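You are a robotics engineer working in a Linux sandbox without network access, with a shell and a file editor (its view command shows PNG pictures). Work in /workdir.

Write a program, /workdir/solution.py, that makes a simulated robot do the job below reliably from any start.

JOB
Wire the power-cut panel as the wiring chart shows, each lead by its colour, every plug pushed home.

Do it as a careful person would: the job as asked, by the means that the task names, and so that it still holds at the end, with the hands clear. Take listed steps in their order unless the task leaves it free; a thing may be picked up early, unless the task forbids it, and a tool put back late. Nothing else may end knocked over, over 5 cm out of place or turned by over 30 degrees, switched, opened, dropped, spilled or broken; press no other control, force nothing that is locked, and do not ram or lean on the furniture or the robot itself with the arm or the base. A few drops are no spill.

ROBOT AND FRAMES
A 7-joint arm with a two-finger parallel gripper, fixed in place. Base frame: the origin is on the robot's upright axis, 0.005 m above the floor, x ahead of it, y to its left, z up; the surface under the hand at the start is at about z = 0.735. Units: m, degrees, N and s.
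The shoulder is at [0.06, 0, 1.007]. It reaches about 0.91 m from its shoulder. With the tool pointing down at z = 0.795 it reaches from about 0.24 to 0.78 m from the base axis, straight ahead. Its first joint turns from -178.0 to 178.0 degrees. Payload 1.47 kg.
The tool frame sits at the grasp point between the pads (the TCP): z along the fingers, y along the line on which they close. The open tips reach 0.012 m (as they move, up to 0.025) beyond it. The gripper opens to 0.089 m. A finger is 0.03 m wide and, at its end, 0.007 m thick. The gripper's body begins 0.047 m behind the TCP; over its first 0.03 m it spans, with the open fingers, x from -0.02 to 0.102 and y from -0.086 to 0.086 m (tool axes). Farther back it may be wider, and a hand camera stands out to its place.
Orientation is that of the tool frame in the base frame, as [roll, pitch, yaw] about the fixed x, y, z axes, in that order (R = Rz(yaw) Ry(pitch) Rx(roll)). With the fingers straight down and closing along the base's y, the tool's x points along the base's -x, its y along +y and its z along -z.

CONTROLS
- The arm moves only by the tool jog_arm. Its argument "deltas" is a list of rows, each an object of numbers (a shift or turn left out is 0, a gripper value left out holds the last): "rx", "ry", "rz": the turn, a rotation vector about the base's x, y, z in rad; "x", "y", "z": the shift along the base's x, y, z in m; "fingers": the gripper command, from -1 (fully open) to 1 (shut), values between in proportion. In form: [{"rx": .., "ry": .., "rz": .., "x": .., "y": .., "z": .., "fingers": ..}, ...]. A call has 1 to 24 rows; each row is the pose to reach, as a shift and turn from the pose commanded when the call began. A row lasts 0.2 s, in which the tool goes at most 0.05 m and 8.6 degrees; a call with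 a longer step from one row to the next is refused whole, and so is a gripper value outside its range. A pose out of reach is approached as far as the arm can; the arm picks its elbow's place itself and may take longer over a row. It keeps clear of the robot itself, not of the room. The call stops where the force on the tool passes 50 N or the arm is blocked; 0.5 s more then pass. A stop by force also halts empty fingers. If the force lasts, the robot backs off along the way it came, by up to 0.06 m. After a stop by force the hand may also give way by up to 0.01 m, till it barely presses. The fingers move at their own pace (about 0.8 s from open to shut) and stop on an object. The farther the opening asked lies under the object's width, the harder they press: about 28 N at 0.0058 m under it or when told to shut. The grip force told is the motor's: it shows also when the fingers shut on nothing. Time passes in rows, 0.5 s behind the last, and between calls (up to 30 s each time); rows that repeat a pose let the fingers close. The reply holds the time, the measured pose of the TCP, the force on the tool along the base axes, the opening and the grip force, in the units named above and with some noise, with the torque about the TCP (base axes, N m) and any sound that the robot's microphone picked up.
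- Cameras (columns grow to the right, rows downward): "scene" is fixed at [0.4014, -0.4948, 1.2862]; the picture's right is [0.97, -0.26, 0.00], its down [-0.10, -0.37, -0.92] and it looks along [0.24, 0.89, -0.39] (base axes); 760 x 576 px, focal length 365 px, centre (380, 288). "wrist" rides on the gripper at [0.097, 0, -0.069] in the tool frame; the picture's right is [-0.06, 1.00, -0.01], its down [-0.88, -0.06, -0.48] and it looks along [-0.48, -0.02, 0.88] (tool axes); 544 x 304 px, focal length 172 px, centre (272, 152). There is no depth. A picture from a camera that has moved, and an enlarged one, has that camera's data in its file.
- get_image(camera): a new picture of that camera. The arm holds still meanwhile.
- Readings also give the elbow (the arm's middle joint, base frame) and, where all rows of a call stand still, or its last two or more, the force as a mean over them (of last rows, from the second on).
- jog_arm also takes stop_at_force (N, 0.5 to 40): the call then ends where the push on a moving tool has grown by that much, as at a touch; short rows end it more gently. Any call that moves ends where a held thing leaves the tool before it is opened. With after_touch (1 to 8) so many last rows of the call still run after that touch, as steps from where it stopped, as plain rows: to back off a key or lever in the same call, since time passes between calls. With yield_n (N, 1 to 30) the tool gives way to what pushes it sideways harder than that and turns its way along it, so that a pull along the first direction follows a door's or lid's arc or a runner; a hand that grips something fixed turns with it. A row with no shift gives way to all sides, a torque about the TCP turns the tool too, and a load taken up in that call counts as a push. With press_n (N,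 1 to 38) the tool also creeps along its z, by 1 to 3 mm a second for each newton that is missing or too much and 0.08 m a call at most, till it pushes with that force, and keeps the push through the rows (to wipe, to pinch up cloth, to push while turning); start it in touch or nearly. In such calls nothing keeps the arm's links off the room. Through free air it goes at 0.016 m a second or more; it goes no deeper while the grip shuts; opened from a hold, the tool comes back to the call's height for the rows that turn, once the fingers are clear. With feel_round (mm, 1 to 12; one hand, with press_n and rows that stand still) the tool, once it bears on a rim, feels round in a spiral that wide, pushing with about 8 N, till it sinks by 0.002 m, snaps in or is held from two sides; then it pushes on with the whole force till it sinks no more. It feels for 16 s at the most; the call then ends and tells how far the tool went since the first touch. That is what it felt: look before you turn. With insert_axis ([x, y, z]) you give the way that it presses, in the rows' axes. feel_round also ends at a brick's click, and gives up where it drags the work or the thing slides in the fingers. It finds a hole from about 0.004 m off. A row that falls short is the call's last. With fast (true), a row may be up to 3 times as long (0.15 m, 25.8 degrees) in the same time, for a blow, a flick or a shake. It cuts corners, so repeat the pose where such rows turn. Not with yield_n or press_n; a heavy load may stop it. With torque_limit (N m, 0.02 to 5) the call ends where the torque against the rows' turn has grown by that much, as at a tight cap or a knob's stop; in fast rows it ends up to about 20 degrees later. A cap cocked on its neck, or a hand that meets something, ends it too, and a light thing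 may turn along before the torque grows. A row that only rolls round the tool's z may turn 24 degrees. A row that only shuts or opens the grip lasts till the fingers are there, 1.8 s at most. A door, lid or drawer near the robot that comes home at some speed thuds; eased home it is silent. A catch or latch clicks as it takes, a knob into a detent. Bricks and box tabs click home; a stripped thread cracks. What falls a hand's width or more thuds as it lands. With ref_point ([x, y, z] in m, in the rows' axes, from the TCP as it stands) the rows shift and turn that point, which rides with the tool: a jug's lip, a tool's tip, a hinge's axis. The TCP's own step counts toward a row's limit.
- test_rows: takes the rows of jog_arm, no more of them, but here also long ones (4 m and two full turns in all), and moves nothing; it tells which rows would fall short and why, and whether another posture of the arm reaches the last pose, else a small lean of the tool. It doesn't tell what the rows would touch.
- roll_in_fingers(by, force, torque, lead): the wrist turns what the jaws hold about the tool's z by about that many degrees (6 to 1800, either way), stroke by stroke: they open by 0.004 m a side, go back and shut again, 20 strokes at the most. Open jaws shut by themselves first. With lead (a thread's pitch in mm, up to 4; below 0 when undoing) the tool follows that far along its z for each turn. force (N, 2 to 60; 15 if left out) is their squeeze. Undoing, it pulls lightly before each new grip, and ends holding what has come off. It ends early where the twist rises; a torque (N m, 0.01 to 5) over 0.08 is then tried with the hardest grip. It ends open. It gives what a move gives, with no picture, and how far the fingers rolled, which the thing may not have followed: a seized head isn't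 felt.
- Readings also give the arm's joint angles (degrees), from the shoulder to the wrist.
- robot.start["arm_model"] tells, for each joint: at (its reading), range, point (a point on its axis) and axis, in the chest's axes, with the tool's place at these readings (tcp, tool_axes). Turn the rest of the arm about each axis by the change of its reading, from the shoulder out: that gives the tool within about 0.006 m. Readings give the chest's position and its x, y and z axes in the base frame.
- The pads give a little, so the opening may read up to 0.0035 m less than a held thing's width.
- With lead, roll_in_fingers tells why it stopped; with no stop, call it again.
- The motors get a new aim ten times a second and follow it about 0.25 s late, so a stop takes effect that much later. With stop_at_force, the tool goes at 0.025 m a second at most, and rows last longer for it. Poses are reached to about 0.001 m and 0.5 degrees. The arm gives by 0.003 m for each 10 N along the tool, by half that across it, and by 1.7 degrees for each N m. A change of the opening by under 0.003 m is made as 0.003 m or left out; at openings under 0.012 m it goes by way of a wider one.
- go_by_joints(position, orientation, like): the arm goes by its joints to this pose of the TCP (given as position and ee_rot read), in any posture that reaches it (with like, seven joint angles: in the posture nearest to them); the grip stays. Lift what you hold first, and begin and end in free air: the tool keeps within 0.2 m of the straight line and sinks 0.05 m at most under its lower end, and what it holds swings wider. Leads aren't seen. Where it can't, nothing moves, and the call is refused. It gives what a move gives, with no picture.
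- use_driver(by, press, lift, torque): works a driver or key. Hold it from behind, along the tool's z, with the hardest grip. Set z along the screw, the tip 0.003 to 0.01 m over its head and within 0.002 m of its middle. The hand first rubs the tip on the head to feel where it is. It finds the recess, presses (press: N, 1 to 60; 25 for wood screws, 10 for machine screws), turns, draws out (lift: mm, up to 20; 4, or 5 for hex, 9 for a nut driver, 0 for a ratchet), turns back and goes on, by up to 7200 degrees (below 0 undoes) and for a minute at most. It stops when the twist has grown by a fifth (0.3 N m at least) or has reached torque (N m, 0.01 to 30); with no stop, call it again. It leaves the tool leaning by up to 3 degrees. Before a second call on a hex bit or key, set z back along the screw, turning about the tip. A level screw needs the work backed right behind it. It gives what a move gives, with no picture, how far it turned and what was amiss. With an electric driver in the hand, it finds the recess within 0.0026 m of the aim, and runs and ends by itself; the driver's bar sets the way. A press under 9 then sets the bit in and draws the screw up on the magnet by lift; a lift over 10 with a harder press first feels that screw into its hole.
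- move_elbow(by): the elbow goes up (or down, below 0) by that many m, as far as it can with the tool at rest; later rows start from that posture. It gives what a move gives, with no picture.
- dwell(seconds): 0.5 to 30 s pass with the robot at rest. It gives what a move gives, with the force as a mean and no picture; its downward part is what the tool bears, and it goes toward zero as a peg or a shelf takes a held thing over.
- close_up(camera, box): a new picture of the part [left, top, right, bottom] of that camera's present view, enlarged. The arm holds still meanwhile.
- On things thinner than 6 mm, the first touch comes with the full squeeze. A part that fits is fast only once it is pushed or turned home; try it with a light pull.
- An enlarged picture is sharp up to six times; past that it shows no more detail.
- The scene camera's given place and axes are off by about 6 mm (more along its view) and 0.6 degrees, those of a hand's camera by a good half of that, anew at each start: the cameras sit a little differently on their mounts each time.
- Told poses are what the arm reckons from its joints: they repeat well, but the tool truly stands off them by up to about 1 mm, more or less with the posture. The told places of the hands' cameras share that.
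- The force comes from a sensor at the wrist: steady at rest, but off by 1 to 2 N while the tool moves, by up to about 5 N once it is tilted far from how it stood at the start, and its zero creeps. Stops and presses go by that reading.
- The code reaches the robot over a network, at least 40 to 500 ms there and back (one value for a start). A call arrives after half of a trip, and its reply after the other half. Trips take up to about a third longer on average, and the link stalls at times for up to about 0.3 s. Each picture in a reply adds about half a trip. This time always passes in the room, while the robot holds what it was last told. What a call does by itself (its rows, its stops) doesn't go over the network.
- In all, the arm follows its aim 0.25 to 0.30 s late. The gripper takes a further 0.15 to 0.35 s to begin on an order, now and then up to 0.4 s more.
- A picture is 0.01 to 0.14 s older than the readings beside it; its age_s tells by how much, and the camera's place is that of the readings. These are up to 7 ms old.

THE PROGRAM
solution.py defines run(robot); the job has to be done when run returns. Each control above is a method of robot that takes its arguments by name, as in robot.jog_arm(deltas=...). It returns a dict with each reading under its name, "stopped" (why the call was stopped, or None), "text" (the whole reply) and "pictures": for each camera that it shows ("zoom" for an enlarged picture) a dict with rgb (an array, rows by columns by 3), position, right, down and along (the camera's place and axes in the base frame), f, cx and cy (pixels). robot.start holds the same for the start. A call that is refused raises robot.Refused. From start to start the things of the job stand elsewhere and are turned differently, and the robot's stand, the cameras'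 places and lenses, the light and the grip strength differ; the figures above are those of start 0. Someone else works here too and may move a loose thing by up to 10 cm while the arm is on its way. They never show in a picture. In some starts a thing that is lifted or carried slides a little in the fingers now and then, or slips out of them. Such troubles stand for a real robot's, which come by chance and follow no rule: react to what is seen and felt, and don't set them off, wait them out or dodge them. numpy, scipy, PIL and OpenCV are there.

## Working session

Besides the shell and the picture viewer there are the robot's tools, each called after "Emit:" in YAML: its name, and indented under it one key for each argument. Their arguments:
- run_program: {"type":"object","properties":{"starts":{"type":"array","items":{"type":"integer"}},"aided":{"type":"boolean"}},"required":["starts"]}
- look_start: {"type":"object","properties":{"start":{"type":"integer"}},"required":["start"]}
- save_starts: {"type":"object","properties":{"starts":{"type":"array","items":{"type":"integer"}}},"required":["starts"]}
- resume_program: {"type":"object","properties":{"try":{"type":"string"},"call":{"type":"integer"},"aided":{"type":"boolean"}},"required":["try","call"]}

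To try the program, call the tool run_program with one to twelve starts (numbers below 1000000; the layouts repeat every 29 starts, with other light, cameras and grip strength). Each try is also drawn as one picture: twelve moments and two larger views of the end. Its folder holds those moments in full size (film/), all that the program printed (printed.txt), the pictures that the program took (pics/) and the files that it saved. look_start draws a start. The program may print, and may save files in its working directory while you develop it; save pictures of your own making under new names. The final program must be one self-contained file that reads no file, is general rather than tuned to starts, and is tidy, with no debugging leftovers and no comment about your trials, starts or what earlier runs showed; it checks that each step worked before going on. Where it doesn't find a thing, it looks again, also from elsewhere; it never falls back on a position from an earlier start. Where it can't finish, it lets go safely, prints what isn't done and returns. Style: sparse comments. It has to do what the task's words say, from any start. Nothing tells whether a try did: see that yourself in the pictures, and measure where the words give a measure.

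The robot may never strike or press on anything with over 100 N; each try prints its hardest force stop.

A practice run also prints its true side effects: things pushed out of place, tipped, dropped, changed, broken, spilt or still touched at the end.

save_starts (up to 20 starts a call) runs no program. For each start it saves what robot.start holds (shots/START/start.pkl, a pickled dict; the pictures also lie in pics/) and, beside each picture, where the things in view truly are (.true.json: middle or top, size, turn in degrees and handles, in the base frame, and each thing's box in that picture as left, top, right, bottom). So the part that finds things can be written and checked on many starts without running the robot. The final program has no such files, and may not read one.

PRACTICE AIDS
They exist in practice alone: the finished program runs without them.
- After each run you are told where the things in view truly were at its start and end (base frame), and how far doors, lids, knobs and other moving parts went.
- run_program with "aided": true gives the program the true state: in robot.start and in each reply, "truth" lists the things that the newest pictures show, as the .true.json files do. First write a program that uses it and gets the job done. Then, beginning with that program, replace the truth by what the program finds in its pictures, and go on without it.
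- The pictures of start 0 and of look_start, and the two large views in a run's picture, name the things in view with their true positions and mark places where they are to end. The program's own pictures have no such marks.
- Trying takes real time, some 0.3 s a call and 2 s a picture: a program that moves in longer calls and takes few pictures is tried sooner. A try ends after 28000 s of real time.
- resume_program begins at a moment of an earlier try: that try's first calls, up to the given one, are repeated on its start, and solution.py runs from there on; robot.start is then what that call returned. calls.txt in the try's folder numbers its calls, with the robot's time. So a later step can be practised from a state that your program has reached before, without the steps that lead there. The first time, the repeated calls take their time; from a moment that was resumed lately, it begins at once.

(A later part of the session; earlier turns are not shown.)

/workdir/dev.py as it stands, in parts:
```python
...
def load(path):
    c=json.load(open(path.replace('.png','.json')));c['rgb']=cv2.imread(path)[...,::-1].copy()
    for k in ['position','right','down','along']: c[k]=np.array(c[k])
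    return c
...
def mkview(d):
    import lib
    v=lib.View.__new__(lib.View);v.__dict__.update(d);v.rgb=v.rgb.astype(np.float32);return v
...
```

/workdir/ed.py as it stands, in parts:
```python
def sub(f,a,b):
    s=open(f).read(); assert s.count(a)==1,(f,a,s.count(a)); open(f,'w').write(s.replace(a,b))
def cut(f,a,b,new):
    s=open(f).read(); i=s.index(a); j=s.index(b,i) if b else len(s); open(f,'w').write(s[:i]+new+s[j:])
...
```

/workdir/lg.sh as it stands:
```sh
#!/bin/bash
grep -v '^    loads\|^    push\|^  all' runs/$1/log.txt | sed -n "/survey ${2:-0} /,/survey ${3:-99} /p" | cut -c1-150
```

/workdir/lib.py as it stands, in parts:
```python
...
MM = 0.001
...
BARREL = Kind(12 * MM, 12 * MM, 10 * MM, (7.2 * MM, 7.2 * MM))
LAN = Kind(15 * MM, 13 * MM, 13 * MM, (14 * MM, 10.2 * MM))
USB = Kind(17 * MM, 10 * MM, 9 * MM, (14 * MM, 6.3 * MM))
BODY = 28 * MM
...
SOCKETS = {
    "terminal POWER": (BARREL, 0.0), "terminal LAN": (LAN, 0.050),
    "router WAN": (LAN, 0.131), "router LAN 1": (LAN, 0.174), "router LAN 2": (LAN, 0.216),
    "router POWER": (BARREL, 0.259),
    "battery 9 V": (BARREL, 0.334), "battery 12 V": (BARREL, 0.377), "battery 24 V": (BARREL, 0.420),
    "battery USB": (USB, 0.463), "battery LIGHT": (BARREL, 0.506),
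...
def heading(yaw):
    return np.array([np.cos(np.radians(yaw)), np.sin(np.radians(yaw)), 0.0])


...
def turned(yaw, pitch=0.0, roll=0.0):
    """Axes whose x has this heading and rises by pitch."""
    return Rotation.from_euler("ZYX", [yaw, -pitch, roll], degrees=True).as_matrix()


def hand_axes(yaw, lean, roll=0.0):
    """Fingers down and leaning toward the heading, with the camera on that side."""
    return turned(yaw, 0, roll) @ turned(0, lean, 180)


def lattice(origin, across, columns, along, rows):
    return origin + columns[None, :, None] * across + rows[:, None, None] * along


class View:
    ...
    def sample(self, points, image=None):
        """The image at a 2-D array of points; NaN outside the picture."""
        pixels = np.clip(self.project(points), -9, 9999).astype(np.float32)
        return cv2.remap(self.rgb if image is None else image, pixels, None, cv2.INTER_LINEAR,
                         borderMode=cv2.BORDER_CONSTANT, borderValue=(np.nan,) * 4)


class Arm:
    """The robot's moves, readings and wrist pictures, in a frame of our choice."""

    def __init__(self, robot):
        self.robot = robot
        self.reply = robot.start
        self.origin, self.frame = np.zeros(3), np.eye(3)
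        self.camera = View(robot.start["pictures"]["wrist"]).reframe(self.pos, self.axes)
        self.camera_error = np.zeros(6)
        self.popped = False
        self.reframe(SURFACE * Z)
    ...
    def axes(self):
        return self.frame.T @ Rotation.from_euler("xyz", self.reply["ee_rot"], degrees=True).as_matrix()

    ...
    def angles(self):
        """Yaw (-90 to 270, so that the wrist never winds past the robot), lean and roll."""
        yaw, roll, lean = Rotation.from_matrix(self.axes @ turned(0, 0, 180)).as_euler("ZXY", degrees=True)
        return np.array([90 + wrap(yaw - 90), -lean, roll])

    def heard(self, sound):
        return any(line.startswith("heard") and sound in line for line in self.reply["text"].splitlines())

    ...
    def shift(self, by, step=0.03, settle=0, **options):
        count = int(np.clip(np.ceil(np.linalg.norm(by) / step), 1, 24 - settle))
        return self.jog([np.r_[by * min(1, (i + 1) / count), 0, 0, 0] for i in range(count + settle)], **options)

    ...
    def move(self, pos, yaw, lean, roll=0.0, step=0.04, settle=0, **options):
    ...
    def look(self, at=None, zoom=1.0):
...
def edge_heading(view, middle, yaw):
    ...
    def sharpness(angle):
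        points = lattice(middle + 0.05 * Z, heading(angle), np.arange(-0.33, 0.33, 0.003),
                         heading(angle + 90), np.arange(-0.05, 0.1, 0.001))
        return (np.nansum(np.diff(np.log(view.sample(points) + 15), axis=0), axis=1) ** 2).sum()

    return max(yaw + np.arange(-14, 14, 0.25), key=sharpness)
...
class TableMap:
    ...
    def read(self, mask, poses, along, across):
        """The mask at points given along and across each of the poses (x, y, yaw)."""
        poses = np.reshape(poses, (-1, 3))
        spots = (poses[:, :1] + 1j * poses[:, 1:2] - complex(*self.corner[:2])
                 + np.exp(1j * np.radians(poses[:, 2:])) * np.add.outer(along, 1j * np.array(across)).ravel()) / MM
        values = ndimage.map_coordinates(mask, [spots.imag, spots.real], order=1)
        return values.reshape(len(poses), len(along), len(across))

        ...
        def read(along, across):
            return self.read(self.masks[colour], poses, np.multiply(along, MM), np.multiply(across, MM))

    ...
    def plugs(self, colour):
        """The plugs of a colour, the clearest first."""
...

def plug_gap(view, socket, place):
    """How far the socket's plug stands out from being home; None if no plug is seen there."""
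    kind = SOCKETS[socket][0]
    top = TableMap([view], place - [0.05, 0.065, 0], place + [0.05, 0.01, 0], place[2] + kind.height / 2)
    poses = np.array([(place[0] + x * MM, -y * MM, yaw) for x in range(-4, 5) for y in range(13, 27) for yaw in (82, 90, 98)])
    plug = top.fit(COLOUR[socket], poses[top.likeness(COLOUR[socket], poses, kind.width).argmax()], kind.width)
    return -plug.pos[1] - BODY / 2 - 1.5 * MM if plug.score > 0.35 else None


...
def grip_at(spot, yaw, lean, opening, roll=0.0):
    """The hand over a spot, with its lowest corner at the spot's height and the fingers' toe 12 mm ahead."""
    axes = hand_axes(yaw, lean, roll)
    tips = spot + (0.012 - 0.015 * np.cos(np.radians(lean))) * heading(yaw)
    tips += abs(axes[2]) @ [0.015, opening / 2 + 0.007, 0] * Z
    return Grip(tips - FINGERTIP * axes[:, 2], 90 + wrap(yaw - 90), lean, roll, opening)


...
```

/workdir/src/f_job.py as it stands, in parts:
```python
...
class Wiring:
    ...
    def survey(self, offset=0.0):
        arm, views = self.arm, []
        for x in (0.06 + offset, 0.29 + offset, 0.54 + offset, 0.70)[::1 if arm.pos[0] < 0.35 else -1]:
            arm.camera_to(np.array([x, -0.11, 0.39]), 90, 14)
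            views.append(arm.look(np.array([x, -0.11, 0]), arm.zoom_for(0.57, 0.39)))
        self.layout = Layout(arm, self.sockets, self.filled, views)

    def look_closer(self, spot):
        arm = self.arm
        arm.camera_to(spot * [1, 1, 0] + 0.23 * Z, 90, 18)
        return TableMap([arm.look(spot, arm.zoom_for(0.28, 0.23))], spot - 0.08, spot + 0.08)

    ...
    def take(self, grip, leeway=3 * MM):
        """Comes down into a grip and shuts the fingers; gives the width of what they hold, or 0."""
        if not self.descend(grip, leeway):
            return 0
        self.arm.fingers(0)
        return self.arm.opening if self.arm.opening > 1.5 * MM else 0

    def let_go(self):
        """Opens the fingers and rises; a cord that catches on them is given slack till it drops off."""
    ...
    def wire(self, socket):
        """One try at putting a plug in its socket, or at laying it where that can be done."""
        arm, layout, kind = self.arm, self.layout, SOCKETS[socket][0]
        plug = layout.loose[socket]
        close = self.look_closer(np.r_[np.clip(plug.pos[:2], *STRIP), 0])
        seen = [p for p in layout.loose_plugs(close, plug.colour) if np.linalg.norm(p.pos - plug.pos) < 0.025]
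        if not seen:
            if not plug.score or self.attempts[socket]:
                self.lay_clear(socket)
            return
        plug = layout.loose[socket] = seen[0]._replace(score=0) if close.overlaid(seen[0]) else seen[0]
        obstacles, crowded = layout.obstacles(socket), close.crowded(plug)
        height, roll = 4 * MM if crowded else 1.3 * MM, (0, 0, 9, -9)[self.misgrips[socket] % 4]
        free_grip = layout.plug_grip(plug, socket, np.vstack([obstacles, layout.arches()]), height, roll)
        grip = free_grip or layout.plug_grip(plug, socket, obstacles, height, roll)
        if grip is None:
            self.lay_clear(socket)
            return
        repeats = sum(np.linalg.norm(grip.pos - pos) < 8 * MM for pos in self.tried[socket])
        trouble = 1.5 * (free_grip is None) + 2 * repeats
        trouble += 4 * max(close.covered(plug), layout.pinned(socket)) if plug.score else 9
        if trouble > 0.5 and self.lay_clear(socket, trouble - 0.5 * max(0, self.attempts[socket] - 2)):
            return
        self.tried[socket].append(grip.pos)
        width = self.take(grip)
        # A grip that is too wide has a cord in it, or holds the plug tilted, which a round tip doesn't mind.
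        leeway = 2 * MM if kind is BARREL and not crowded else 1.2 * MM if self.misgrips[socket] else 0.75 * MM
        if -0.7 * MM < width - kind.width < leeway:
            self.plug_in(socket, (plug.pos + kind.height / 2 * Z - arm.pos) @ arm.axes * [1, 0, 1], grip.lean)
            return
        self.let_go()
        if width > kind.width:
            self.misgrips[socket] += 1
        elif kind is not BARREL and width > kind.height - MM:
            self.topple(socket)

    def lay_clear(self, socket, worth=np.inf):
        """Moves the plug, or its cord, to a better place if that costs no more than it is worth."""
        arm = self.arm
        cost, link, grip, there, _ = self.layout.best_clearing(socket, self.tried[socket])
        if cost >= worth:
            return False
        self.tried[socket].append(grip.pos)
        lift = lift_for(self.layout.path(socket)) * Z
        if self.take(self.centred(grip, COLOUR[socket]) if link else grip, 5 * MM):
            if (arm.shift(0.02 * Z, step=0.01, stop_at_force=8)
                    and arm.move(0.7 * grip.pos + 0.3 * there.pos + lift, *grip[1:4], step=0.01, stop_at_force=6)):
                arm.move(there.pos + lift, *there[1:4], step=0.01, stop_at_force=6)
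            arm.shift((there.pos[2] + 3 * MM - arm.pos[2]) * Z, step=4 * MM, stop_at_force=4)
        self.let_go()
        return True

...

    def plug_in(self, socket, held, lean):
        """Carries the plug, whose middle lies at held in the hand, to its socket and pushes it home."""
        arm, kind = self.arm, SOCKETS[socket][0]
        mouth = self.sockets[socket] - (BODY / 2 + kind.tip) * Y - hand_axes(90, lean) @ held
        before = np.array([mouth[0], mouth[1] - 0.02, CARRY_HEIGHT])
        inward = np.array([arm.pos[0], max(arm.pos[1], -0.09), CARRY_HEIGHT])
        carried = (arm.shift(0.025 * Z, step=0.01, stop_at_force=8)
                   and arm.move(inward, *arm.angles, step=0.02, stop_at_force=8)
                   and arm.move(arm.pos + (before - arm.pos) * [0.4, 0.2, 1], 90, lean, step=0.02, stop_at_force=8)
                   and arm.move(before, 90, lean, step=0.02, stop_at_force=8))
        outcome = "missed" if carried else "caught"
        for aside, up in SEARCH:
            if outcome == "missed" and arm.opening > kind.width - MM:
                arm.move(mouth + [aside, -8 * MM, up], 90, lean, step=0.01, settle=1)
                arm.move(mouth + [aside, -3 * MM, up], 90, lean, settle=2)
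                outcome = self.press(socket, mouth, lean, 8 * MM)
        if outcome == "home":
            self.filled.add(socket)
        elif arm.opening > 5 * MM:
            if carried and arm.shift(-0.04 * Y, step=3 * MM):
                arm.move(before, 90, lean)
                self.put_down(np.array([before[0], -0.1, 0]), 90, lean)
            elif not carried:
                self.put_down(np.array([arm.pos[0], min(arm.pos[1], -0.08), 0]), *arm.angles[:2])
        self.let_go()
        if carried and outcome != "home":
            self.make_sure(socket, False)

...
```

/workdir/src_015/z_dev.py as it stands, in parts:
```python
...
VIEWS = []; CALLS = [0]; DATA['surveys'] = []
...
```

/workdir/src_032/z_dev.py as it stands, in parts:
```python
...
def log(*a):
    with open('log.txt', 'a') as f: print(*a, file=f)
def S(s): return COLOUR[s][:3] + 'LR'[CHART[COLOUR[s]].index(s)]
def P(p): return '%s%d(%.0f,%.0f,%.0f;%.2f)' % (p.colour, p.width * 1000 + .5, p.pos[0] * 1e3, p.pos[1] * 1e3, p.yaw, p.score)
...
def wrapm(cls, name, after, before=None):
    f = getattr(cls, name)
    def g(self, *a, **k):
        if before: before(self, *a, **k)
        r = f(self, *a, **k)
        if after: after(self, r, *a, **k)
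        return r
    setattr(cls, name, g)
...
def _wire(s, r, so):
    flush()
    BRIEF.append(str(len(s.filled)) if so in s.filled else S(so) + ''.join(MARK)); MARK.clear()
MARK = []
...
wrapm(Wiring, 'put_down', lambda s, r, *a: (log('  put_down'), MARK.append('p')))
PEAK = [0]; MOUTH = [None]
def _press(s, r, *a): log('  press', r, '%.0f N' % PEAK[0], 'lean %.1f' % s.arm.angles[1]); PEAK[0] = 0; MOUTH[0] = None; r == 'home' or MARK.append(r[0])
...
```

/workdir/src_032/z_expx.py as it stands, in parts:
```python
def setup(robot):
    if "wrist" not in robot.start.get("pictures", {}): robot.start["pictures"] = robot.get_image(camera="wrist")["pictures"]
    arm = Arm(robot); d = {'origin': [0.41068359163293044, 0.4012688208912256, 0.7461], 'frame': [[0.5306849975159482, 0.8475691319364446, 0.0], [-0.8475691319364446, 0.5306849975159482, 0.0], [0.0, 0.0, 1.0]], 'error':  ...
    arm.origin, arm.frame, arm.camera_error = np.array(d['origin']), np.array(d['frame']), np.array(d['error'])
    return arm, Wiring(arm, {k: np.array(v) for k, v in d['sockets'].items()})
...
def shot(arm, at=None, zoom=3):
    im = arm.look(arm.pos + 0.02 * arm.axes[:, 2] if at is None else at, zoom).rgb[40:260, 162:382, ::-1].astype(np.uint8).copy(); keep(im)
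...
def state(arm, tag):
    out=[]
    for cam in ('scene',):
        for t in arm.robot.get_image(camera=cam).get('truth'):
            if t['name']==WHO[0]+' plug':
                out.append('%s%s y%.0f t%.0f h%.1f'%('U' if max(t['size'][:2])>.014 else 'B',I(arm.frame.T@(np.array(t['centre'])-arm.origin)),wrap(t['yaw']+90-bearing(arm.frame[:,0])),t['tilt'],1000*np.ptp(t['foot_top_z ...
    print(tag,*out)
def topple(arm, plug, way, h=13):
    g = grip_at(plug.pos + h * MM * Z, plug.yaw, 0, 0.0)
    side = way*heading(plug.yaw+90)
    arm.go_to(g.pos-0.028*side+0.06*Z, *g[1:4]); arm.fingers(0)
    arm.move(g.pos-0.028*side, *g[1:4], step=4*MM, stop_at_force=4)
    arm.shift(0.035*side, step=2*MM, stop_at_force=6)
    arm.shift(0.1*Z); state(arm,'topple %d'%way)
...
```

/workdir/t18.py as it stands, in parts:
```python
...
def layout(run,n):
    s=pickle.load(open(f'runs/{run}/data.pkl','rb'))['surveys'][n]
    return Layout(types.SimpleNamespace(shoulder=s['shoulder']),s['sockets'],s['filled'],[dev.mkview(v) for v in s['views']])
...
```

View /workdir/pics/m1.png

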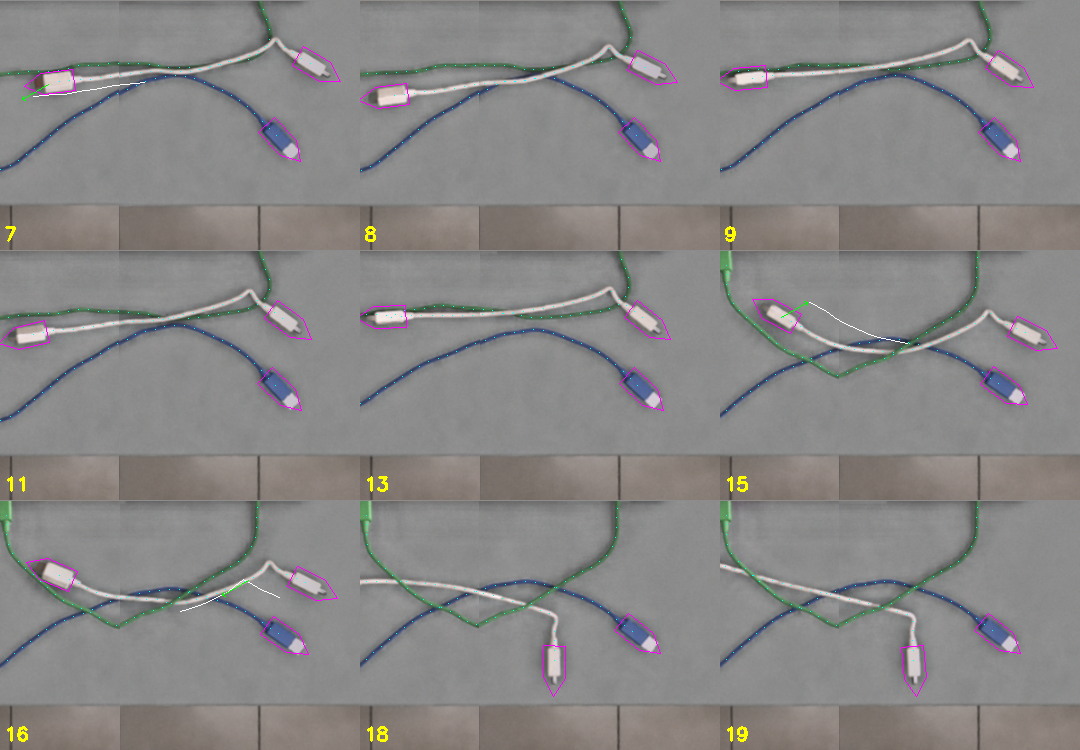

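```bash
cd /workdir && cat e_state.py mkexp.py exp_base.py; grep -n 'free + ' src/f_job.py; grep -c refused <(./lg.sh 032_start71 0 6); sed -n 203,210p runs/032_start71/calls.txt
```

```text
WHO=['white']
def state(arm, tag):
    out=[]
    for cam in ('scene',):
        for t in arm.robot.get_image(camera=cam).get('truth'):
            if t['name']==WHO[0]+' plug':
                out.append('%s%s y%.0f t%.0f h%.1f'%('U' if max(t['size'][:2])>.014 else 'B',I(arm.frame.T@(np.array(t['centre'])-arm.origin)),wrap(t['yaw']+90-bearing(arm.frame[:,0])),t['tilt'],1000*np.ptp(t['foot_top_z'])))
    print(tag,*out)
def topple(arm, plug, way, h=13):
    g = grip_at(plug.pos + h * MM * Z, plug.yaw, 0, 0.0)
    side = way*heading(plug.yaw+90)
    arm.go_to(g.pos-0.028*side+0.06*Z, *g[1:4]); arm.fingers(0)
    arm.move(g.pos-0.028*side, *g[1:4], step=4*MM, stop_at_force=4)
    arm.shift(0.035*side, step=2*MM, stop_at_force=6)
    arm.shift(0.1*Z); state(arm,'topple %d'%way)
def stand(arm, job, plug, way, h, roll):
    grip = grip_at(plug.pos + h * MM * Z, plug.yaw, 0, 0.024)
    job.take(grip); o=arm.opening
    arm.shift(0.02*Z)
    g = grip_at(plug.pos + MM * Z, plug.yaw, 0, o+4*MM, -way*roll)
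    arm.move(g.pos+0.015*Z, *g[1:4], step=0.01, stop_at_force=6)
    arm.move(g.pos, *g[1:4], step=2*MM, stop_at_force=3); dz=arm.pos[2]-g.pos[2]
    arm.fingers(g.opening); state(arm,'open o%.1f dz%.1f'%(o*1000,dz*1000))
    arm.shift(0.03*way*heading(g.yaw+90)+4*MM*Z, step=5*MM, stop_at_force=6)
    job.let_go(); state(arm,'stand %d'%way)
def tip(arm, plug, way, W, H):
    yaw = plug.yaw + 90*way; d = heading(yaw); inset=3.5*MM
    pivot = plug.pos + W/2*d
    hy = yaw if d[1]>0 else yaw+180
    p = pivot - inset*d + 0.015*d + (H+0.025)*Z
    arm.go_to(p+0.05*Z, hy, 0); arm.fingers(0); arm.move(p+6*MM*Z, hy, 0, step=5*MM, stop_at_force=4)
    arm.shift(-0.01*Z, step=0.9*MM, stop_at_force=2); dz=(arm.pos-p)[2]
    rows=[]
    for a in np.radians(np.arange(0,81,5)):
        c=(-inset*np.cos(a)+(H-MM)*np.sin(a))*d+(inset*np.sin(a)+(H-MM)*np.cos(a))*Z
        rows.append(np.r_[c+inset*d-H*Z,0,0,0])
    arm.jog(rows, stop_at_force=15); state(arm,'  tipped dz%.1f F%s'%(dz*1000,I(arm.force,1)))
    arm.shift(6*MM*d,step=2*MM)
    arm.shift(0.1*Z,step=0.01); state(arm,'tip %d'%way)
def tell(arm,tag):
    r=arm.reply; print(tag,arm.pos*1000,arm.force,'o %.1f g %.0f'%(r['opening']*1000,r['grip_force']),r['stopped'] or '',*[l for l in r['text'].split('\n') if l.startswith('heard')])
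import pickle,sys
d=pickle.load(open(f'runs/{sys.argv[1]}/data.pkl','rb'))['frame']
open('src/z_expx.py','w').write('''
def setup(robot):
    if "wrist" not in robot.start.get("pictures", {}): robot.start["pictures"] = robot.get_image(camera="wrist")["pictures"]
    arm = Arm(robot); d = %r
    arm.origin, arm.frame, arm.camera_error = np.array(d['origin']), np.array(d['frame']), np.array(d['error'])
    return arm, Wiring(arm, {k: np.array(v) for k, v in d['sockets'].items()})
IMS = []
def shot(arm, at=None, zoom=3):
    im = arm.look(arm.pos + 0.02 * arm.axes[:, 2] if at is None else at, zoom).rgb[40:260, 162:382, ::-1].astype(np.uint8).copy(); keep(im)
def keep(im):
    cv2.putText(im, str(len(IMS)), (3, 14), 0, 0.5, (0, 255, 255)); IMS.append(im); ims = IMS + [im * 0] * (-len(IMS) %% 5)
    cv2.imwrite('v.png', np.vstack([np.hstack(ims[i:i + 5]) for i in range(0, len(ims), 5)]))
SCENE = []
def scene(arm, at, half=60):
    if not SCENE: SCENE.append(View(arm.robot.get_image(camera='scene')['pictures']['scene']).reframe(arm.origin, arm.frame))
    m = SCENE[0].project(at)
    keep(cv2.resize(np.asarray(arm.robot.close_up(camera='scene', box=np.r_[m - half, m + half].tolist())['pictures']['zoom']['rgb'])[..., ::-1].astype(np.uint8), (220, 220), interpolation=cv2.INTER_AREA))
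''' % d + open(sys.argv[2]).read())
import numpy as np, time, pickle
from scipy.spatial.transform import Rotation as Ro
Z=np.array([0,0,1.])
def tool(yaw,tilt=0,roll=0):
    return Ro.from_euler('z',yaw,degrees=True)*Ro.from_euler('x',roll,degrees=True)*Ro.from_euler('y',-tilt,degrees=True)*Ro.from_euler('x',180,degrees=True)
def hd(y): return np.array([np.cos(np.radians(y)),np.sin(np.radians(y)),0])
class A:
    def __init__(s,robot):
        s.r=robot;s.up(robot.start);s.log=[]
        w=robot.get_image(camera='wrist')['pictures']['wrist'];s.f=w['f']
        s.ct=s.R.inv().apply(np.array(w['position'])-s.p);s.cR=s.R.inv().apply([w['right'],w['down'],w['along']]).T
    def up(s,r):
        s.last=r;s.p=np.array(r['position']);s.R=Ro.from_euler('xyz',r['ee_rot'],degrees=True)
    def show(s,r):
        print(' | '.join(l for l in r['text'].split('\n') if not l.startswith(('chest','elbow','joints allow'))))
    def go(s,p,R=None,f=None,step=0.04,hold=0,**k):
        R=s.R if R is None else R
        d=np.array(p)-s.p;rv=(R*s.R.inv()).as_rotvec()
        n=min(24-hold,int(max(np.linalg.norm(d)/step,np.linalg.norm(rv)/0.13))+1)
        rows=[dict(zip(['x','y','z','rx','ry','rz'],map(float,np.r_[d,rv]*min(n,i+1)/n))) for i in range(n+hold)]
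        if f is not None:
            for r in rows:r['fingers']=f
        r=s.r.jog_arm(deltas=rows,**k);s.up(r);s.show(r)
        return r
    def home(s,p,R):
        az=np.degrees(np.arctan2(p[1],p[0]-0.06))
        r=s.r.go_by_joints(position=list(map(float,p)),orientation=list(R.as_euler('xyz',degrees=True)),like=[az,0,0,100,0,60,0]);s.up(r);s.show(r)
    def shot(s,P=None,zoom=1,tag=''):
        if P is None: r=s.r.get_image(camera='wrist');c=r['pictures']['wrist']
        else:
            q=s.cR.T@(s.R.inv().apply(P-s.p)-s.ct);u=272+s.f*q[0]/q[2];v=152+s.f*q[1]/q[2]
            w=272/zoom;h=152/zoom;u=np.clip(u,w,544-w);v=np.clip(v,h,304-h)
            r=s.r.close_up(camera='wrist',box=[float(x) for x in (u-w,v-h,u+w,v+h)]);c=r['pictures']['zoom']
        c=dict(c,tp=s.p,tR=s.R.as_matrix(),tag=tag,truth=r.get('truth'));s.log.append(c);s.rep=r;return c
    def cam(s,C,R):
        return s.go(C-R.apply(s.ct),R,hold=1)
    def dump(s): pickle.dump(s.log,open('log.pkl','wb'))
S0=np.array([0.0874,0.6678,0.7695]);U=hd(-32.3);N=hd(57.7);NY=57.7
SX=np.array([0,50,131,174,216,259,334,377,420,463,506,591,647])/1000
def brief(r,ref):
    p=np.array(r['position'])-ref;F=np.array(r.get('mean force',r['wrist_force']))
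    extra=[l for l in r['text'].split('\n') if not l.startswith(('chest','elbow','joint','t:','position','ee_rot','wrist_f','mean f','torque','opening','grip_f'))]
    print('p %.1f %.1f %.1f F %.1f %.1f %.1f o %.1f g %.0f'%(p@U*1e3,p@N*1e3,p[2]*1e3,F@U,F@N,F[2],r['opening']*1e3,r['grip_force']),extra or '')
def fw(w): return float(1-2*w/0.0888)
def pick(a,P,yaw,w,T=10,clear=0.002):
    P=np.array(P);R=tool(yaw,T);g=P-hd(yaw)*0.0075;g[2]=0.735+0.0272+clear
    a.go(g+Z*0.1,R,f=fw(w+0.012))
    a.go(g+Z*0.02,R,hold=2);a.go(g,R,step=0.005,hold=2)
    brief(a.go(g,R,f=1,hold=6),g)
    h=a.R.inv().apply(P-a.p);h[1]=0
    a.go(g+Z*0.04,R,step=0.01)
    return h
def probe(a,h,si,tip,du,dz,dyaw=0,dt=0,roll=0,T=10):
    R=tool(NY+dyaw,T+dt,roll);S=S0+U*SX[si];ax=tool(0,T).inv().apply([1,0,0])
    E=S-R.apply(h+ax*(0.014+tip))
    a.go(E-N*0.004+U*du+Z*dz,R,step=0.01,hold=1);a.go(E-N*0.003+U*du+Z*dz,R,step=0.01,hold=1);p=a.p-E
    r=a.r.jog_arm(deltas=[dict(x=N[0]*0.002*min(i+1,6),y=N[1]*0.002*min(i+1,6)) for i in range(8)]);a.up(r)
    print('du %.1f dz %.1f'%(p@U*1e3,p[2]*1e3),dyaw,dt,roll,end=' -> ');brief(r,E)
    r=a.r.jog_arm(deltas=[dict(x=-N[0]*0.005*(i+1),y=-N[1]*0.005*(i+1)) for i in range(3)]);a.up(r)
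63:            if arm.force[2] < free + 0.9:
0
203 408.4 s go_by_joints
204 408.5 s close_up
205 410.1 s go_by_joints
206 410.2 s close_up
207 412.7 s go_by_joints
208 412.9 s close_up
209 416.6 s go_by_joints
210 416.7 s close_up
```

```bash
cd /workdir && python - <<'EOF'
s=open('e_state.py').read()
open('e_state.py','w').write(s[:s.index('def topple')]+s[s.index('def tell'):])
EOF
(cat e_state.py; cat <<'EOF'
def _run(robot):
    arm, job = setup(robot); pos=np.array([.558,-.084,0])
    state(arm,'start')
    for roll in (0,20,-20,35,-35):
        close=job.look_closer(pos); shot(arm,pos,5)
        plug=min(close.plugs('white'),key=lambda p:np.linalg.norm(p.pos-pos)); pos=plug.pos
        g=grip_at(plug.pos+(4 if not roll else 1.3)*MM*Z,plug.yaw,8,.024,roll)
        w=job.take(g,5*MM); print('roll',roll,P(plug),'dz %.1f o %.1f'%((arm.pos-g.pos)[2]*1e3,w*1e3))
        if w:
            arm.shift(0.02*Z,step=.01); state(arm,'  lifted o %.1f'%(arm.opening*1e3))
            arm.shift(-0.02*Z,step=.005)
        job.let_go(); state(arm,'  after')
EOF
) > e7.py; python mkexp.py 032_start71 e7.py && ./build.sh dev src/z_expx.py
```

```text
(no output)
```

Emit:
resume_program:
  try: "032_start71"
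  call: 208
  aided: true

```text
start 71: the program ran to its end; ended at 543 s after 65 calls; force stops 0; side effects: none; picture: runs/033_start71/film.png
truly, at the start (base frame, m): red lead middle [0.483, 0.188, 0.751]; red plug middle [0.273, 0.326, 0.754], turned 78.0 degrees; red plug middle [0.585, -0.035, 0.754], turned -174.0 degrees; black lead middle [0.494, 0.244, 0.751]; black plug middle [0.435, 0.389, 0.754], turned 14.0 degrees; black plug middle [0.601, 0.131, 0.754], turned -131.0 degrees; yellow lead middle [0.396, 0.29, 0.753]; yellow plug middle [0.316, 0.419, 0.755], turned 38.0 degrees; yellow plug middle [0.46, 0.151, 0.755], turned -148.0 degrees; blue lead middle [0.575, -0.042, 0.751]; blue plug middle [0.386, 0.2, 0.755], turned 26.0 degrees; blue plug middle [0.735, -0.274, 0.755], turned 167.0 degrees; white lead middle [0.747, -0.162, 0.757]; white plug middle [0.657, -0.061, 0.757], turned 42.0 degrees; white plug middle [0.814, -0.259, 0.754], turned -83.0 degrees; green lead middle [0.727, -0.119, 0.752]
truly, at the end (base frame, m): red lead middle [0.435, 0.217, 0.756]; red plug middle [0.573, -0.005, 0.754], turned -144.0 degrees; black lead middle [0.492, 0.122, 0.761]; black plug middle [0.462, 0.241, 0.755], turned -21.0 degrees; black plug middle [0.614, 0.128, 0.783], turned -56.0 degrees; yellow lead middle [0.385, 0.32, 0.77]; yellow plug middle [0.478, 0.333, 0.783], turned -56.0 degrees; blue lead middle [0.574, -0.042, 0.751]; blue plug middle [0.386, 0.201, 0.755], turned 26.0 degrees; blue plug middle [0.735, -0.274, 0.755], turned 167.0 degrees; white lead middle [0.757, -0.154, 0.759]; white plug middle [0.66, -0.059, 0.757], turned -37.0 degrees; white plug middle [0.813, -0.257, 0.754],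 turned 4.0 degrees; green lead middle [0.727, -0.118, 0.752]; green plug middle [0.6, 0.036, 0.754], turned 37.0 degrees; rooibos sampler middle [0.9, -0.35, 0.757], turned 70.0 degrees
start U[558 -84 8] y-172 t90 h17.0 B[810 -65 5] y63 t90 h13.0
roll 0 white17(558,-85,188;0.90) dz 0.5 o 18.3
  lifted o 18.3 U[558 -86 26] y-170 t90 h15.0 B[810 -65 5] y20 t90 h13.0
  after U[557 -79 9] y-171 t90 h20.0 B[810 -65 6] y144 t90 h13.0
roll 20 white17(558,-80,190;0.65) dz 3.2 o 0.0
  after U[559 -84 8] y178 t90 h18.0 B[809 -63 6] y142 t90 h13.0
roll -20 white12(560,-84,194;0.72) dz -0.0 o 10.1
  lifted o 10.1 U[558 -83 29] y-166 t90 h20.0 B[809 -64 5] y140 t90 h13.0
  after U[559 -83 9] y-167 t90 h19.0 B[809 -64 6] y141 t90 h13.0
roll 35 white12(559,-84,194;0.76) dz 120.7 o 0.0
  after U[559 -83 9] y-167 t90 h19.0 B[809 -64 6] y141 t90 h13.0
roll -35 white12(559,-83,195;0.74) dz 0.7 o 10.9
  lifted o 10.5 U[558 -82 28] y-162 t90 h19.0 B[807 -64 5] y144 t90 h12.0
  after U[558 -81 8] y109 t90 h18.0 B[807 -64 5] y150 t90 h13.0
```

```bash
cd /workdir && cut -c1-170 runs/033_start71/log.txt | grep -v 'take' | sed -n 2,9p; cat > t31.py <<'EOF'
import re,glob
for f in sorted(glob.glob('runs/0[23][023]_*/log.txt')+glob.glob('runs/03[4-9]_*/log.txt')):
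    out={}
    for blk in open(f).read().split('--- survey ')[1:]:
        m=re.search(r'wire (yel.|blu.|whiL)',blk);t=re.search(r'take.*True dz \S+ o (\S+)',blk)
        if m and t and float(t[1])>5:
            rel='clear' in blk and 'not worth' not in blk
            out.setdefault(m[1],[]).append('%s%s%s'%('~'*rel,t[1],''.join(x[0] for x in re.findall(r'press (\w+)',blk))))
    bad={k:v for k,v in out.items() if any(abs(float(re.sub('[~a-z]','',x))-(17 if k=='whiL' else 15))>.7 or re.search('[ms]',x) for x in v if x[0]!='~')}
    if bad: print(f[5:-8],*[k+': '+' '.join(v[:14]) for k,v in bad.items()])
EOF
python t31.py
```

```text
      ! row 16: touch5 [563 -69 36] [-0.9  0.1  1.8]
    loads [-0.7 -0.7  0.7] [-0.4 -0.5  1.2]
    loads [0.1 0.2 0.2] [0.1 0.3 0.4]
      refused go_by_joints it found no way there; nothing moved
      short [-2 -27 -7] [-10.9, 65.8, 13.2, 24.1, -7.7, 116.0, -104.9]
      short [-3 -27 76] [-10.4, 65.7, 13.0, 24.5, -8.2, 115.9, -105.6]
    loads
    loads [-0.2 -0.  -0.1] [-0.3  0.1  1.1]
020_start12 bluR: 14.7mh
020_start13 whiL: 18.5 10.1 10.1 ~10.1 10.1 10.1 10.1 10.1 17.2h
023_start21 whiL: 17.1mmmmmmm 17.7 17.1mmms 17.1h
023_start22 whiL: 9.9 9.9 9.9 9.9 9.9 9.9 9.9 9.9 9.9 9.9 9.9 9.9 9.9 9.9
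030_start42 whiL: 18.4 9.9 9.9 9.9 9.9 9.9 9.9 9.9 9.9 ~18.4 16.8h
032_start46 whiL: 17.2mh
032_start71 whiL: 18.3 ~19.5 10.1 10.1 10.1 10.1 10.1 17.2h
```

View /workdir/runs/033_start71/v.png

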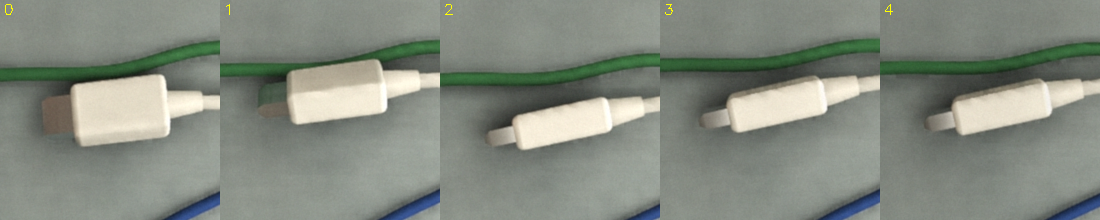

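```bash
cd /workdir && (cat e_state.py; cat <<'EOF'
def _run(robot):
    arm, job = setup(robot); pos=np.array([.558,-.084,0]); so='battery USB'
    close=job.look_closer(pos)
    plug=min(close.plugs('white'),key=lambda p:np.linalg.norm(p.pos-pos))
    g=grip_at(plug.pos+4*MM*Z,plug.yaw,8,.024)
    w=job.take(g); held=(plug.pos + 5*MM * Z - arm.pos) @ arm.axes * [1, 0, 1]
    DATA['held']=[]
    def snap():
        tip=arm.pos+arm.axes@held+.02*heading(arm.angles[0]); shot(arm,tip,6); DATA['held'].append((VIEWS[-1],arm.pos+arm.axes@held,arm.angles))
    arm.shift(0.025*Z,step=.01); snap(); arm.shift(0.03*Z,step=.01)
    mouth = job.sockets[so] - (BODY / 2 + USB.tip) * Y - hand_axes(90, 8) @ held
    arm.move(np.array([.5,-.08,.085]),90,8,step=.02); arm.move(np.array([mouth[0],mouth[1]-.02,.085]),90,8,step=.02); snap()
    state(arm,'before o %.1f'%(arm.opening*1e3)); print((arm.pos+arm.axes@held)*1000)
    for roll in (12,-12):
        arm.move(arm.pos,90,8,roll,settle=2); state(arm,'roll %d'%roll)
EOF
) > e7.py; python mkexp.py 032_start71 e7.py && ./build.sh dev src/z_expx.py
```

```text
(no output)
```

Emit:
resume_program:
  try: "032_start71"
  call: 208
  aided: true

```text
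start 71: the program ran to its end; ended at 442 s after 18 calls; force stops 0; side effects: pc white a is still touched; picture: runs/034_start71/film.png
truly, at the start (base frame, m): red lead middle [0.483, 0.188, 0.751]; red plug middle [0.273, 0.326, 0.754], turned 78.0 degrees; red plug middle [0.585, -0.035, 0.754], turned -174.0 degrees; black lead middle [0.494, 0.244, 0.751]; black plug middle [0.435, 0.389, 0.754], turned 14.0 degrees; black plug middle [0.601, 0.131, 0.754], turned -131.0 degrees; yellow lead middle [0.396, 0.29, 0.753]; yellow plug middle [0.316, 0.419, 0.755], turned 38.0 degrees; yellow plug middle [0.46, 0.151, 0.755], turned -148.0 degrees; blue lead middle [0.575, -0.042, 0.751]; blue plug middle [0.386, 0.2, 0.755], turned 26.0 degrees; blue plug middle [0.735, -0.274, 0.755], turned 167.0 degrees; white lead middle [0.747, -0.162, 0.757]; white plug middle [0.657, -0.061, 0.757], turned 42.0 degrees; white plug middle [0.814, -0.259, 0.754], turned -83.0 degrees; green lead middle [0.727, -0.119, 0.752]
truly, at the end (base frame, m): red lead middle [0.435, 0.217, 0.756]; red plug middle [0.404, 0.441, 0.782], turned -56.0 degrees; red plug middle [0.573, -0.005, 0.754], turned -144.0 degrees; black lead middle [0.492, 0.122, 0.761]; black plug middle [0.462, 0.241, 0.755], turned -21.0 degrees; black plug middle [0.614, 0.128, 0.783], turned -56.0 degrees; yellow lead middle [0.385, 0.32, 0.77]; yellow plug middle [0.433, 0.4, 0.782], turned -56.0 degrees; yellow plug middle [0.478, 0.333, 0.783], turned -56.0 degrees; blue lead middle [0.574, -0.042, 0.751]; blue plug middle [0.386, 0.201, 0.755], turned 26.0 degrees; blue plug middle [0.736, -0.275, 0.755], turned 171.0 degrees; white lead middle [0.607, -0.072, 0.785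]; white plug middle [0.641, 0.037, 0.81], turned -54.0 degrees; white plug middle [0.666, -0.161, 0.761], turned -126.0 degrees; green lead middle [0.726, -0.119, 0.752]
before o 18.3 U[463 -43 60] y92 t89 h15.0 B[652 -126 11] y13 t66 h30.0
[464.1 -43.   58.1]
roll 12 U[458 -43 60] y92 t91 h17.0 B[645 -129 11] y12 t66 h30.0
roll -12 U[467 -43 61] y92 t89 h12.0 B[646 -133 12] y20 t63 h34.0
```

View /workdir/runs/034_start71/v.png

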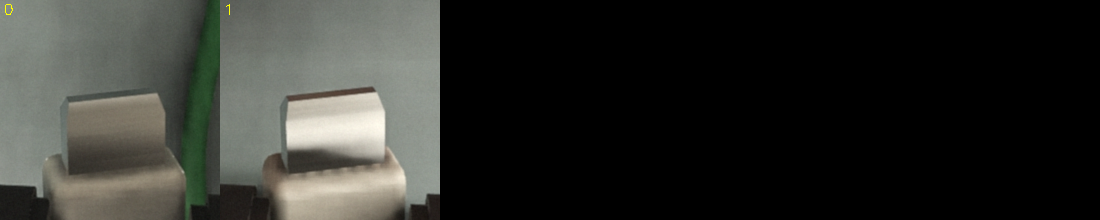

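```bash
cd /workdir && cat > p.py <<'EOF'
from ed import *
sub(A,'''

class Arm:''','''
    def streaks(self, points):
        """How sharp the edges are that run along the rows of a 2-D array of points."""
        return (np.nansum(np.diff(np.log(self.sample(points) + 15), axis=0), axis=1) ** 2).sum()


class Arm:''')
sub(B,'''        points = lattice(middle + 0.05 * Z, heading(angle), np.arange(-0.33, 0.33, 0.003),
                         heading(angle + 90), np.arange(-0.05, 0.1, 0.001))
        return (np.nansum(np.diff(np.log(view.sample(points) + 15), axis=0), axis=1) ** 2).sum()
''','''        return view.streaks(lattice(middle + 0.05 * Z, heading(angle), np.arange(-0.33, 0.33, 0.003),
                                    heading(angle + 90), np.arange(-0.05, 0.1, 0.001)))
''')
sub(C,'''def plug_gap(''','''def plug_twist(view, tip, yaw):
    """How far a plug is rolled about its axis, told by the edges across its tip."""
    def sharpness(roll):
        along, across, _ = turned(yaw, 0, roll).T
        return view.streaks(lattice(tip, across, np.arange(-4, 4, 0.1) * MM, along, np.arange(-11, 11, 0.2) * MM))

    return max(range(-35, 36), key=sharpness)


def plug_gap(''')
cut(F,'''        width = self.take(grip)
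''','''    def lay_clear(''','''        self.take_and_plug(socket, grip, crowded)

    def take_and_plug(self, socket, grip, crowded):
        arm, plug, kind = self.arm, self.layout.loose[socket], SOCKETS[socket][0]
        width, twist = self.take(grip), 0
        # A grip that is too wide has a cord in it, or holds the plug tilted, which a round tip doesn't mind.
        leeway = 2 * MM if kind is BARREL and not crowded else 1.2 * MM if self.misgrips[socket] else 0.75 * MM
        if kind is not BARREL and width > kind.width + 0.5 * MM:
            tip = plug.pos + (BODY + kind.tip) / 2 * heading(plug.yaw) + 7 * MM * Z
            twist = plug_twist(arm.look(tip, 6), tip, plug.yaw)
        _, breadth, height = abs(turned(0, 0, twist - grip.roll * bool(twist))) @ [0, kind.width, kind.height]
        if kind.width - 0.7 * MM < width < breadth + leeway:
            self.plug_in(socket, (plug.pos + height / 2 * Z - arm.pos) @ arm.axes * [1, 0, 1], grip.lean,
                         grip.roll * bool(twist) - twist)
            return
        self.let_go()
        self.misgrips[socket] += width > 0
        if kind is not BARREL and kind.height - MM < width < kind.width:
            self.topple(socket)

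''')
sub(F,"(0, 0, 9, -9)","(0, 0, 15, -15)")
sub(F,"        arm, layout, kind = self.arm, self.layout, SOCKETS[socket][0]\n        plug = layout.loose[socket]\n","        layout, plug = self.layout, self.layout.loose[socket]\n")
sub(F,"def plug_in(self, socket, held, lean):","def plug_in(self, socket, held, lean, roll):")
sub(F,"hand_axes(90, lean) @ held","hand_axes(90, lean, roll) @ held")
sub(F,"and arm.move(before, 90, lean, step=0.02","and arm.move(before, 90, lean, roll, step=0.02")
sub(F,"up], 90, lean, step=0.01","up], 90, lean, roll, step=0.01")
sub(F,"up], 90, lean, settle=2","up], 90, lean, roll, settle=2")
EOF
python p.py && python - <<'EOF'
from ed import *
cut(F,'''            tip = plug.pos + (BODY''','''            return
        self.let_go()
        self.misgrips''','''            tip = arm.pos + arm.axes @ arm.between_fingers(plug.pos + 7 * MM * Z + 0.02 * heading(grip.yaw))
            twist = plug_twist(arm.look(tip, 6), tip, arm.angles[0]) - grip.roll
        _, breadth, height = abs(turned(0, 0, twist)) @ [0, kind.width, kind.height]
        if kind.width - 0.7 * MM < width < breadth + leeway and abs(twist) < 32:
            self.plug_in(socket, arm.between_fingers(plug.pos + height / 2 * Z), grip.lean, -twist)
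''')
sub(A,'''    def heard(self, sound):''','''    def between_fingers(self, point):
        """Where a point lies in the hand once the fingers have centred it."""
        return (point - self.pos) @ self.axes * [1, 0, 1]

    def heard(self, sound):''')
sub(V,"PEAK = [0]","wrapm(Wiring, 'plug_in', None, lambda s, so, h, l, roll: roll and (log('  roll', roll), MARK.append('w')))\nPEAK = [0]")
sub(V,"BRIEF.append(str(len(s.filled)) if so in s.filled else S(so) + ''.join(MARK))","BRIEF.append((str(len(s.filled)) if so in s.filled else S(so)) + ''.join(MARK))")
EOF
(cat e_state.py; cat <<'EOF'
def _run(robot):
    arm, job = setup(robot); job.filled={'terminal POWER','battery 12 V','terminal LAN','router WAN'}
    for so in ('battery USB','phone POWER'):
        job.survey(); job.wire(so); state(arm,so)
EOF
) > e7.py; python mkexp.py 032_start71 e7.py && ./build.sh dev src/z_expx.py; python - <<'EOF'
from t18 import *
for v,m,a in pickle.load(open('runs/034_start71/data.pkl','rb'))['held']:
    print([plug_twist(dev.mkview(v),m+d*heading(a[0])+.002*Z,a[0]) for d in (.017,.02,.023)])
EOF
```

```text
[20, 20, 20]
[19, 19, 19]
```

Emit:
resume_program:
  try: "032_start71"
  call: 208
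  aided: true

```text
start 71: the program ran to its end; ended at 526 s after 62 calls; force stops 1, the hardest at 50 N; side effects: none; picture: runs/035_start71/film.png
truly, at the start (base frame, m): red lead middle [0.483, 0.188, 0.751]; red plug middle [0.273, 0.326, 0.754], turned 78.0 degrees; red plug middle [0.585, -0.035, 0.754], turned -174.0 degrees; black lead middle [0.494, 0.244, 0.751]; black plug middle [0.435, 0.389, 0.754], turned 14.0 degrees; black plug middle [0.601, 0.131, 0.754], turned -131.0 degrees; yellow lead middle [0.396, 0.29, 0.753]; yellow plug middle [0.316, 0.419, 0.755], turned 38.0 degrees; yellow plug middle [0.46, 0.151, 0.755], turned -148.0 degrees; blue lead middle [0.575, -0.042, 0.751]; blue plug middle [0.386, 0.2, 0.755], turned 26.0 degrees; blue plug middle [0.735, -0.274, 0.755], turned 167.0 degrees; white lead middle [0.747, -0.162, 0.757]; white plug middle [0.657, -0.061, 0.757], turned 42.0 degrees; white plug middle [0.814, -0.259, 0.754], turned -83.0 degrees; green lead middle [0.727, -0.119, 0.752]
truly, at the end (base frame, m): red lead middle [0.435, 0.217, 0.756]; red plug middle [0.404, 0.441, 0.782], turned -56.0 degrees; red plug middle [0.573, -0.005, 0.754], turned -144.0 degrees; black lead middle [0.492, 0.122, 0.761]; black plug middle [0.462, 0.241, 0.755], turned -21.0 degrees; black plug middle [0.614, 0.128, 0.783], turned -56.0 degrees; yellow lead middle [0.385, 0.32, 0.77]; yellow plug middle [0.433, 0.4, 0.782], turned -56.0 degrees; yellow plug middle [0.478, 0.333, 0.783], turned -56.0 degrees; blue lead middle [0.574, -0.042, 0.751]; blue plug middle [0.385, 0.201, 0.755], turned 26.0 degrees; blue plug middle [0.736, -0.276, 0.755], turned 172.0 degrees; white lead middle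 [0.643, -0.062, 0.759]; white plug middle [0.646, 0.065, 0.756], turned -23.0 degrees; white plug middle [0.707, -0.149, 0.76], turned -118.0 degrees; green lead middle [0.726, -0.119, 0.752]
battery USB U[447 -23 7] y123 t90 h15.0 B[659 -92 11] y28 t66 h30.0
phone POWER U[447 -23 7] y123 t90 h15.0 B[659 -92 11] y28 t66 h30.0
5wst whiR
```

```bash
cd /workdir && grep -v '^  all' runs/035_start71/log.txt | cut -c1-170; ls runs/035_start71/pics | grep png | tr '\n' ' '
```

```text
--- survey 0 call 9 whiL:0.4 whiR:0.3 greL:0.7 blaL bluL bluR redR:2.5
wire whiL white17(558,-84,189;0.87) 
  take [565 -84 31] [188 8 0] True dz 0.1 o 18.3 call 15
    loads [-0.1 -0.1  0.8] [-0.4  0.2  1.7]
  roll -20
    push [1.5 2.2 0.7] [-0.5 -5.6  3.6] False 7.6
    push [1.4 2.9 0.8] [-2.3 -8.3  5.1] False 7.4
    push [1.  2.5 0.2] [ -3.3 -14.3   7.4] False 8.3
    push [1.  2.9 0.5] [ -3.8 -16.5   7.5] False 7.6
    push [1.  2.9 0.5] [ -3.8 -19.1   7.3] False 7.4
    push [0.8 2.9 0.5] [ -3.8 -23.1   7.9] False 7.6
    push [1.  2.9 0.3] [ -5.5 -28.    8.7] False 7.7
    push [0.9 2.8 0.2] [ -3.8 -29.6   7.7] False 8.0
    push [0.8 4.1 0.7] [ -5.1 -33.7   7.7] False 5.6
    push [0.8 4.1 0.4] [ -4.2 -36.6   7.7] False 5.9
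    push [0.7 4.8 0.3] [ -3.6 -38.1   6.8] False 5.5
    push [ 0.1 12.4  2.7] [ -1.9 -30.6   5.5] False 5.9
      ! row 4: the force on the tool passed its limit at 50 N (the readings are from af [450 -17 60] [-3.9 -4.9  6.4]
    push [-5.2 12.8  3. ] [-3.9 -4.9  6.4] False 4.5
  press stuck 38 N lean 4.5
      ! row 4: touch4 [452 -17 78] [-0.3 -1.1  1.1]
  inspect whiL 6.7
  take [463 -29 57] [90 8 0] False dz -0.0 o 0.0 call 47
    loads [-0.5 -0.1  0.5] [-0.5 -0.1  0.6]
--- survey 1 call 59 blaL bluL bluR redR:2.2 whiR greL
wire whiR white17(447,-22,124;0.84) 
  clear: NONE
  not worth 0
247_zoom.png 248_wrist.png 250_zoom.png 252_zoom.png 254_zoom.png 256_zoom.png 258_zoom.png 264_zoom.png 293_zoom.png 301_scene.png 303_zoom.png 305_zoom.png 307_zoom.png 309_zoom.png 311_zoom.png 312_scene.png 
```

```bash
cd /workdir && (cat e_state.py; cat <<'EOF'
def _run(robot):
    arm, job = setup(robot); pos=np.array([.558,-.084,0]); so='battery USB'
    close=job.look_closer(pos)
    plug=min(close.plugs('white'),key=lambda p:np.linalg.norm(p.pos-pos))
    g=grip_at(plug.pos+4*MM*Z,plug.yaw,8,.024)
    w=job.take(g); held=arm.between_fingers(plug.pos + 7*MM * Z)
    arm.shift(0.055*Z,step=.01)
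    arm.move(np.array([.5,-.08,.085]),90,8,step=.02); arm.move(np.array([job.sockets[so][0],-.05,.085]),90,8,step=.02)
    tip=arm.pos+arm.axes@held+.02*Y; print(plug_twist(arm.look(tip,6),tip,arm.angles[0]),arm.angles); DATA['held']=[(VIEWS[-1],tip,arm.angles)]
    for roll in (-8,-12,-16,-20,-24):
        mouth = job.sockets[so] - (BODY / 2 + USB.tip) * Y - hand_axes(90, 8, roll) @ held
        arm.move(mouth-8*MM*Y,90,8,roll,step=.01,settle=1); arm.move(mouth-3*MM*Y,90,8,roll,settle=2); arm.move(mouth-2*MM*Y,90,8,roll,settle=2)
        f,t=arm.force,arm.torque; print(roll,arm.angles,(arm.pos-mouth)*1e3)
        for d in (6,2):
            arm.shift(d*MM*Y,step=2*MM,settle=2); load=arm.force-f
            print('   ',(arm.pos-mouth)*1e3,load,1e3*(arm.torque-t-np.cross(job.sockets[so]-arm.pos,load)),'o %.1f'%(arm.opening*1e3))
        shot(arm,job.sockets[so],6)
        arm.shift(-.014*Y,step=3*MM)
EOF
) > e7.py; python mkexp.py 032_start71 e7.py && ./build.sh dev src/z_expx.py; grep -h -A12 'wire whiL' runs/032_start{35,37,43,46}/log.txt | grep 'push\|press' | cut -c1-70 | head -30
```

```text
    push [ 0.1  2.3 -0.5] [-0.9 -5.4  1.5] False 7.7
    push [ 0.1  3.  -0.4] [-0.6 -8.4  2.2] False 7.5
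    push [ 0.4  3.9 -0.8] [ -1.2 -11.7   3.6] False 7.8
    push [ 0.4  4.5 -0.8] [ -1.3 -16.4   5.9] False 7.9
    push [ 0.3  5.5 -0.5] [ -0.8 -17.2   4.7] False 7.8
    push [ 0.4  5.7 -0.4] [ -1.6 -22.    5.9] False 7.3
    push [ 0.7  9.4 -0.7] [ -0.5 -17.7   2.3] True 8.3
    push [ 0.7  9.5 -0.6] [-2.1 -2.   0.5] False 8.2
  press home 22 N lean 8.2
    push [-0.2  1.5 -0.5] [-0.9 -8.1  1.6] False 7.5
    push [-0.1  1.9 -0.6] [ -1.7 -11.8   3. ] False 7.7
    push [-0.3  3.2 -0.8] [ -1.7 -15.3   4.7] False 7.8
    push [-0.3  4.3 -0.7] [ -1.6 -17.9   5. ] False 7.6
    push [-0.4  7.7 -1. ] [  0.2 -11.8   1. ] True 8.4
    push [-0.4  7.8 -0.9] [ 0.8 -0.2 -0.2] False 8.3
  press home 18 N lean 8.3
    push [-0.3  1.2 -0.9] [-1.1 -6.8  1.4] False 7.4
    push [-0.8  2.8 -0.4] [ -2.4 -10.7   2.1] False 6.2
    push [-0.7  3.  -0.1] [ -3.  -14.    3.7] False 5.6
    push [-1.1  3.8  0.3] [ -2.6 -18.5   6.2] False 4.6
    push [-1.   5.9  1. ] [ -1.7 -20.    5.2] False 3.5
    push [-0.9  6.   1.1] [ -2.4 -23.3   5.4] False 3.2
    push [-0.7  6.8  1.2] [ -2.2 -27.7   7.3] False 2.9
    push [-0.7  7.   1.2] [ -2.1 -31.8   7.6] False 2.7
    push [-0.8 10.7  0.4] [ -0.8 -27.    2.5] True 3.6
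    push [-0.8 10.6  0.4] [-0.4 -1.1 -0.2] False 3.7
    push [ 1.3 -0.4 -1.9] [-1.1 -9.4  2.2] False 7.7
    push [ 1.4 -0.3 -1.8] [ -2.5 -14.7   3.5] False 7.3
    push [ 1.4 -0.3 -2.1] [ 0.8 -2.9 -0.1] False 7.4
  press missed 15 N lean 7.4
```

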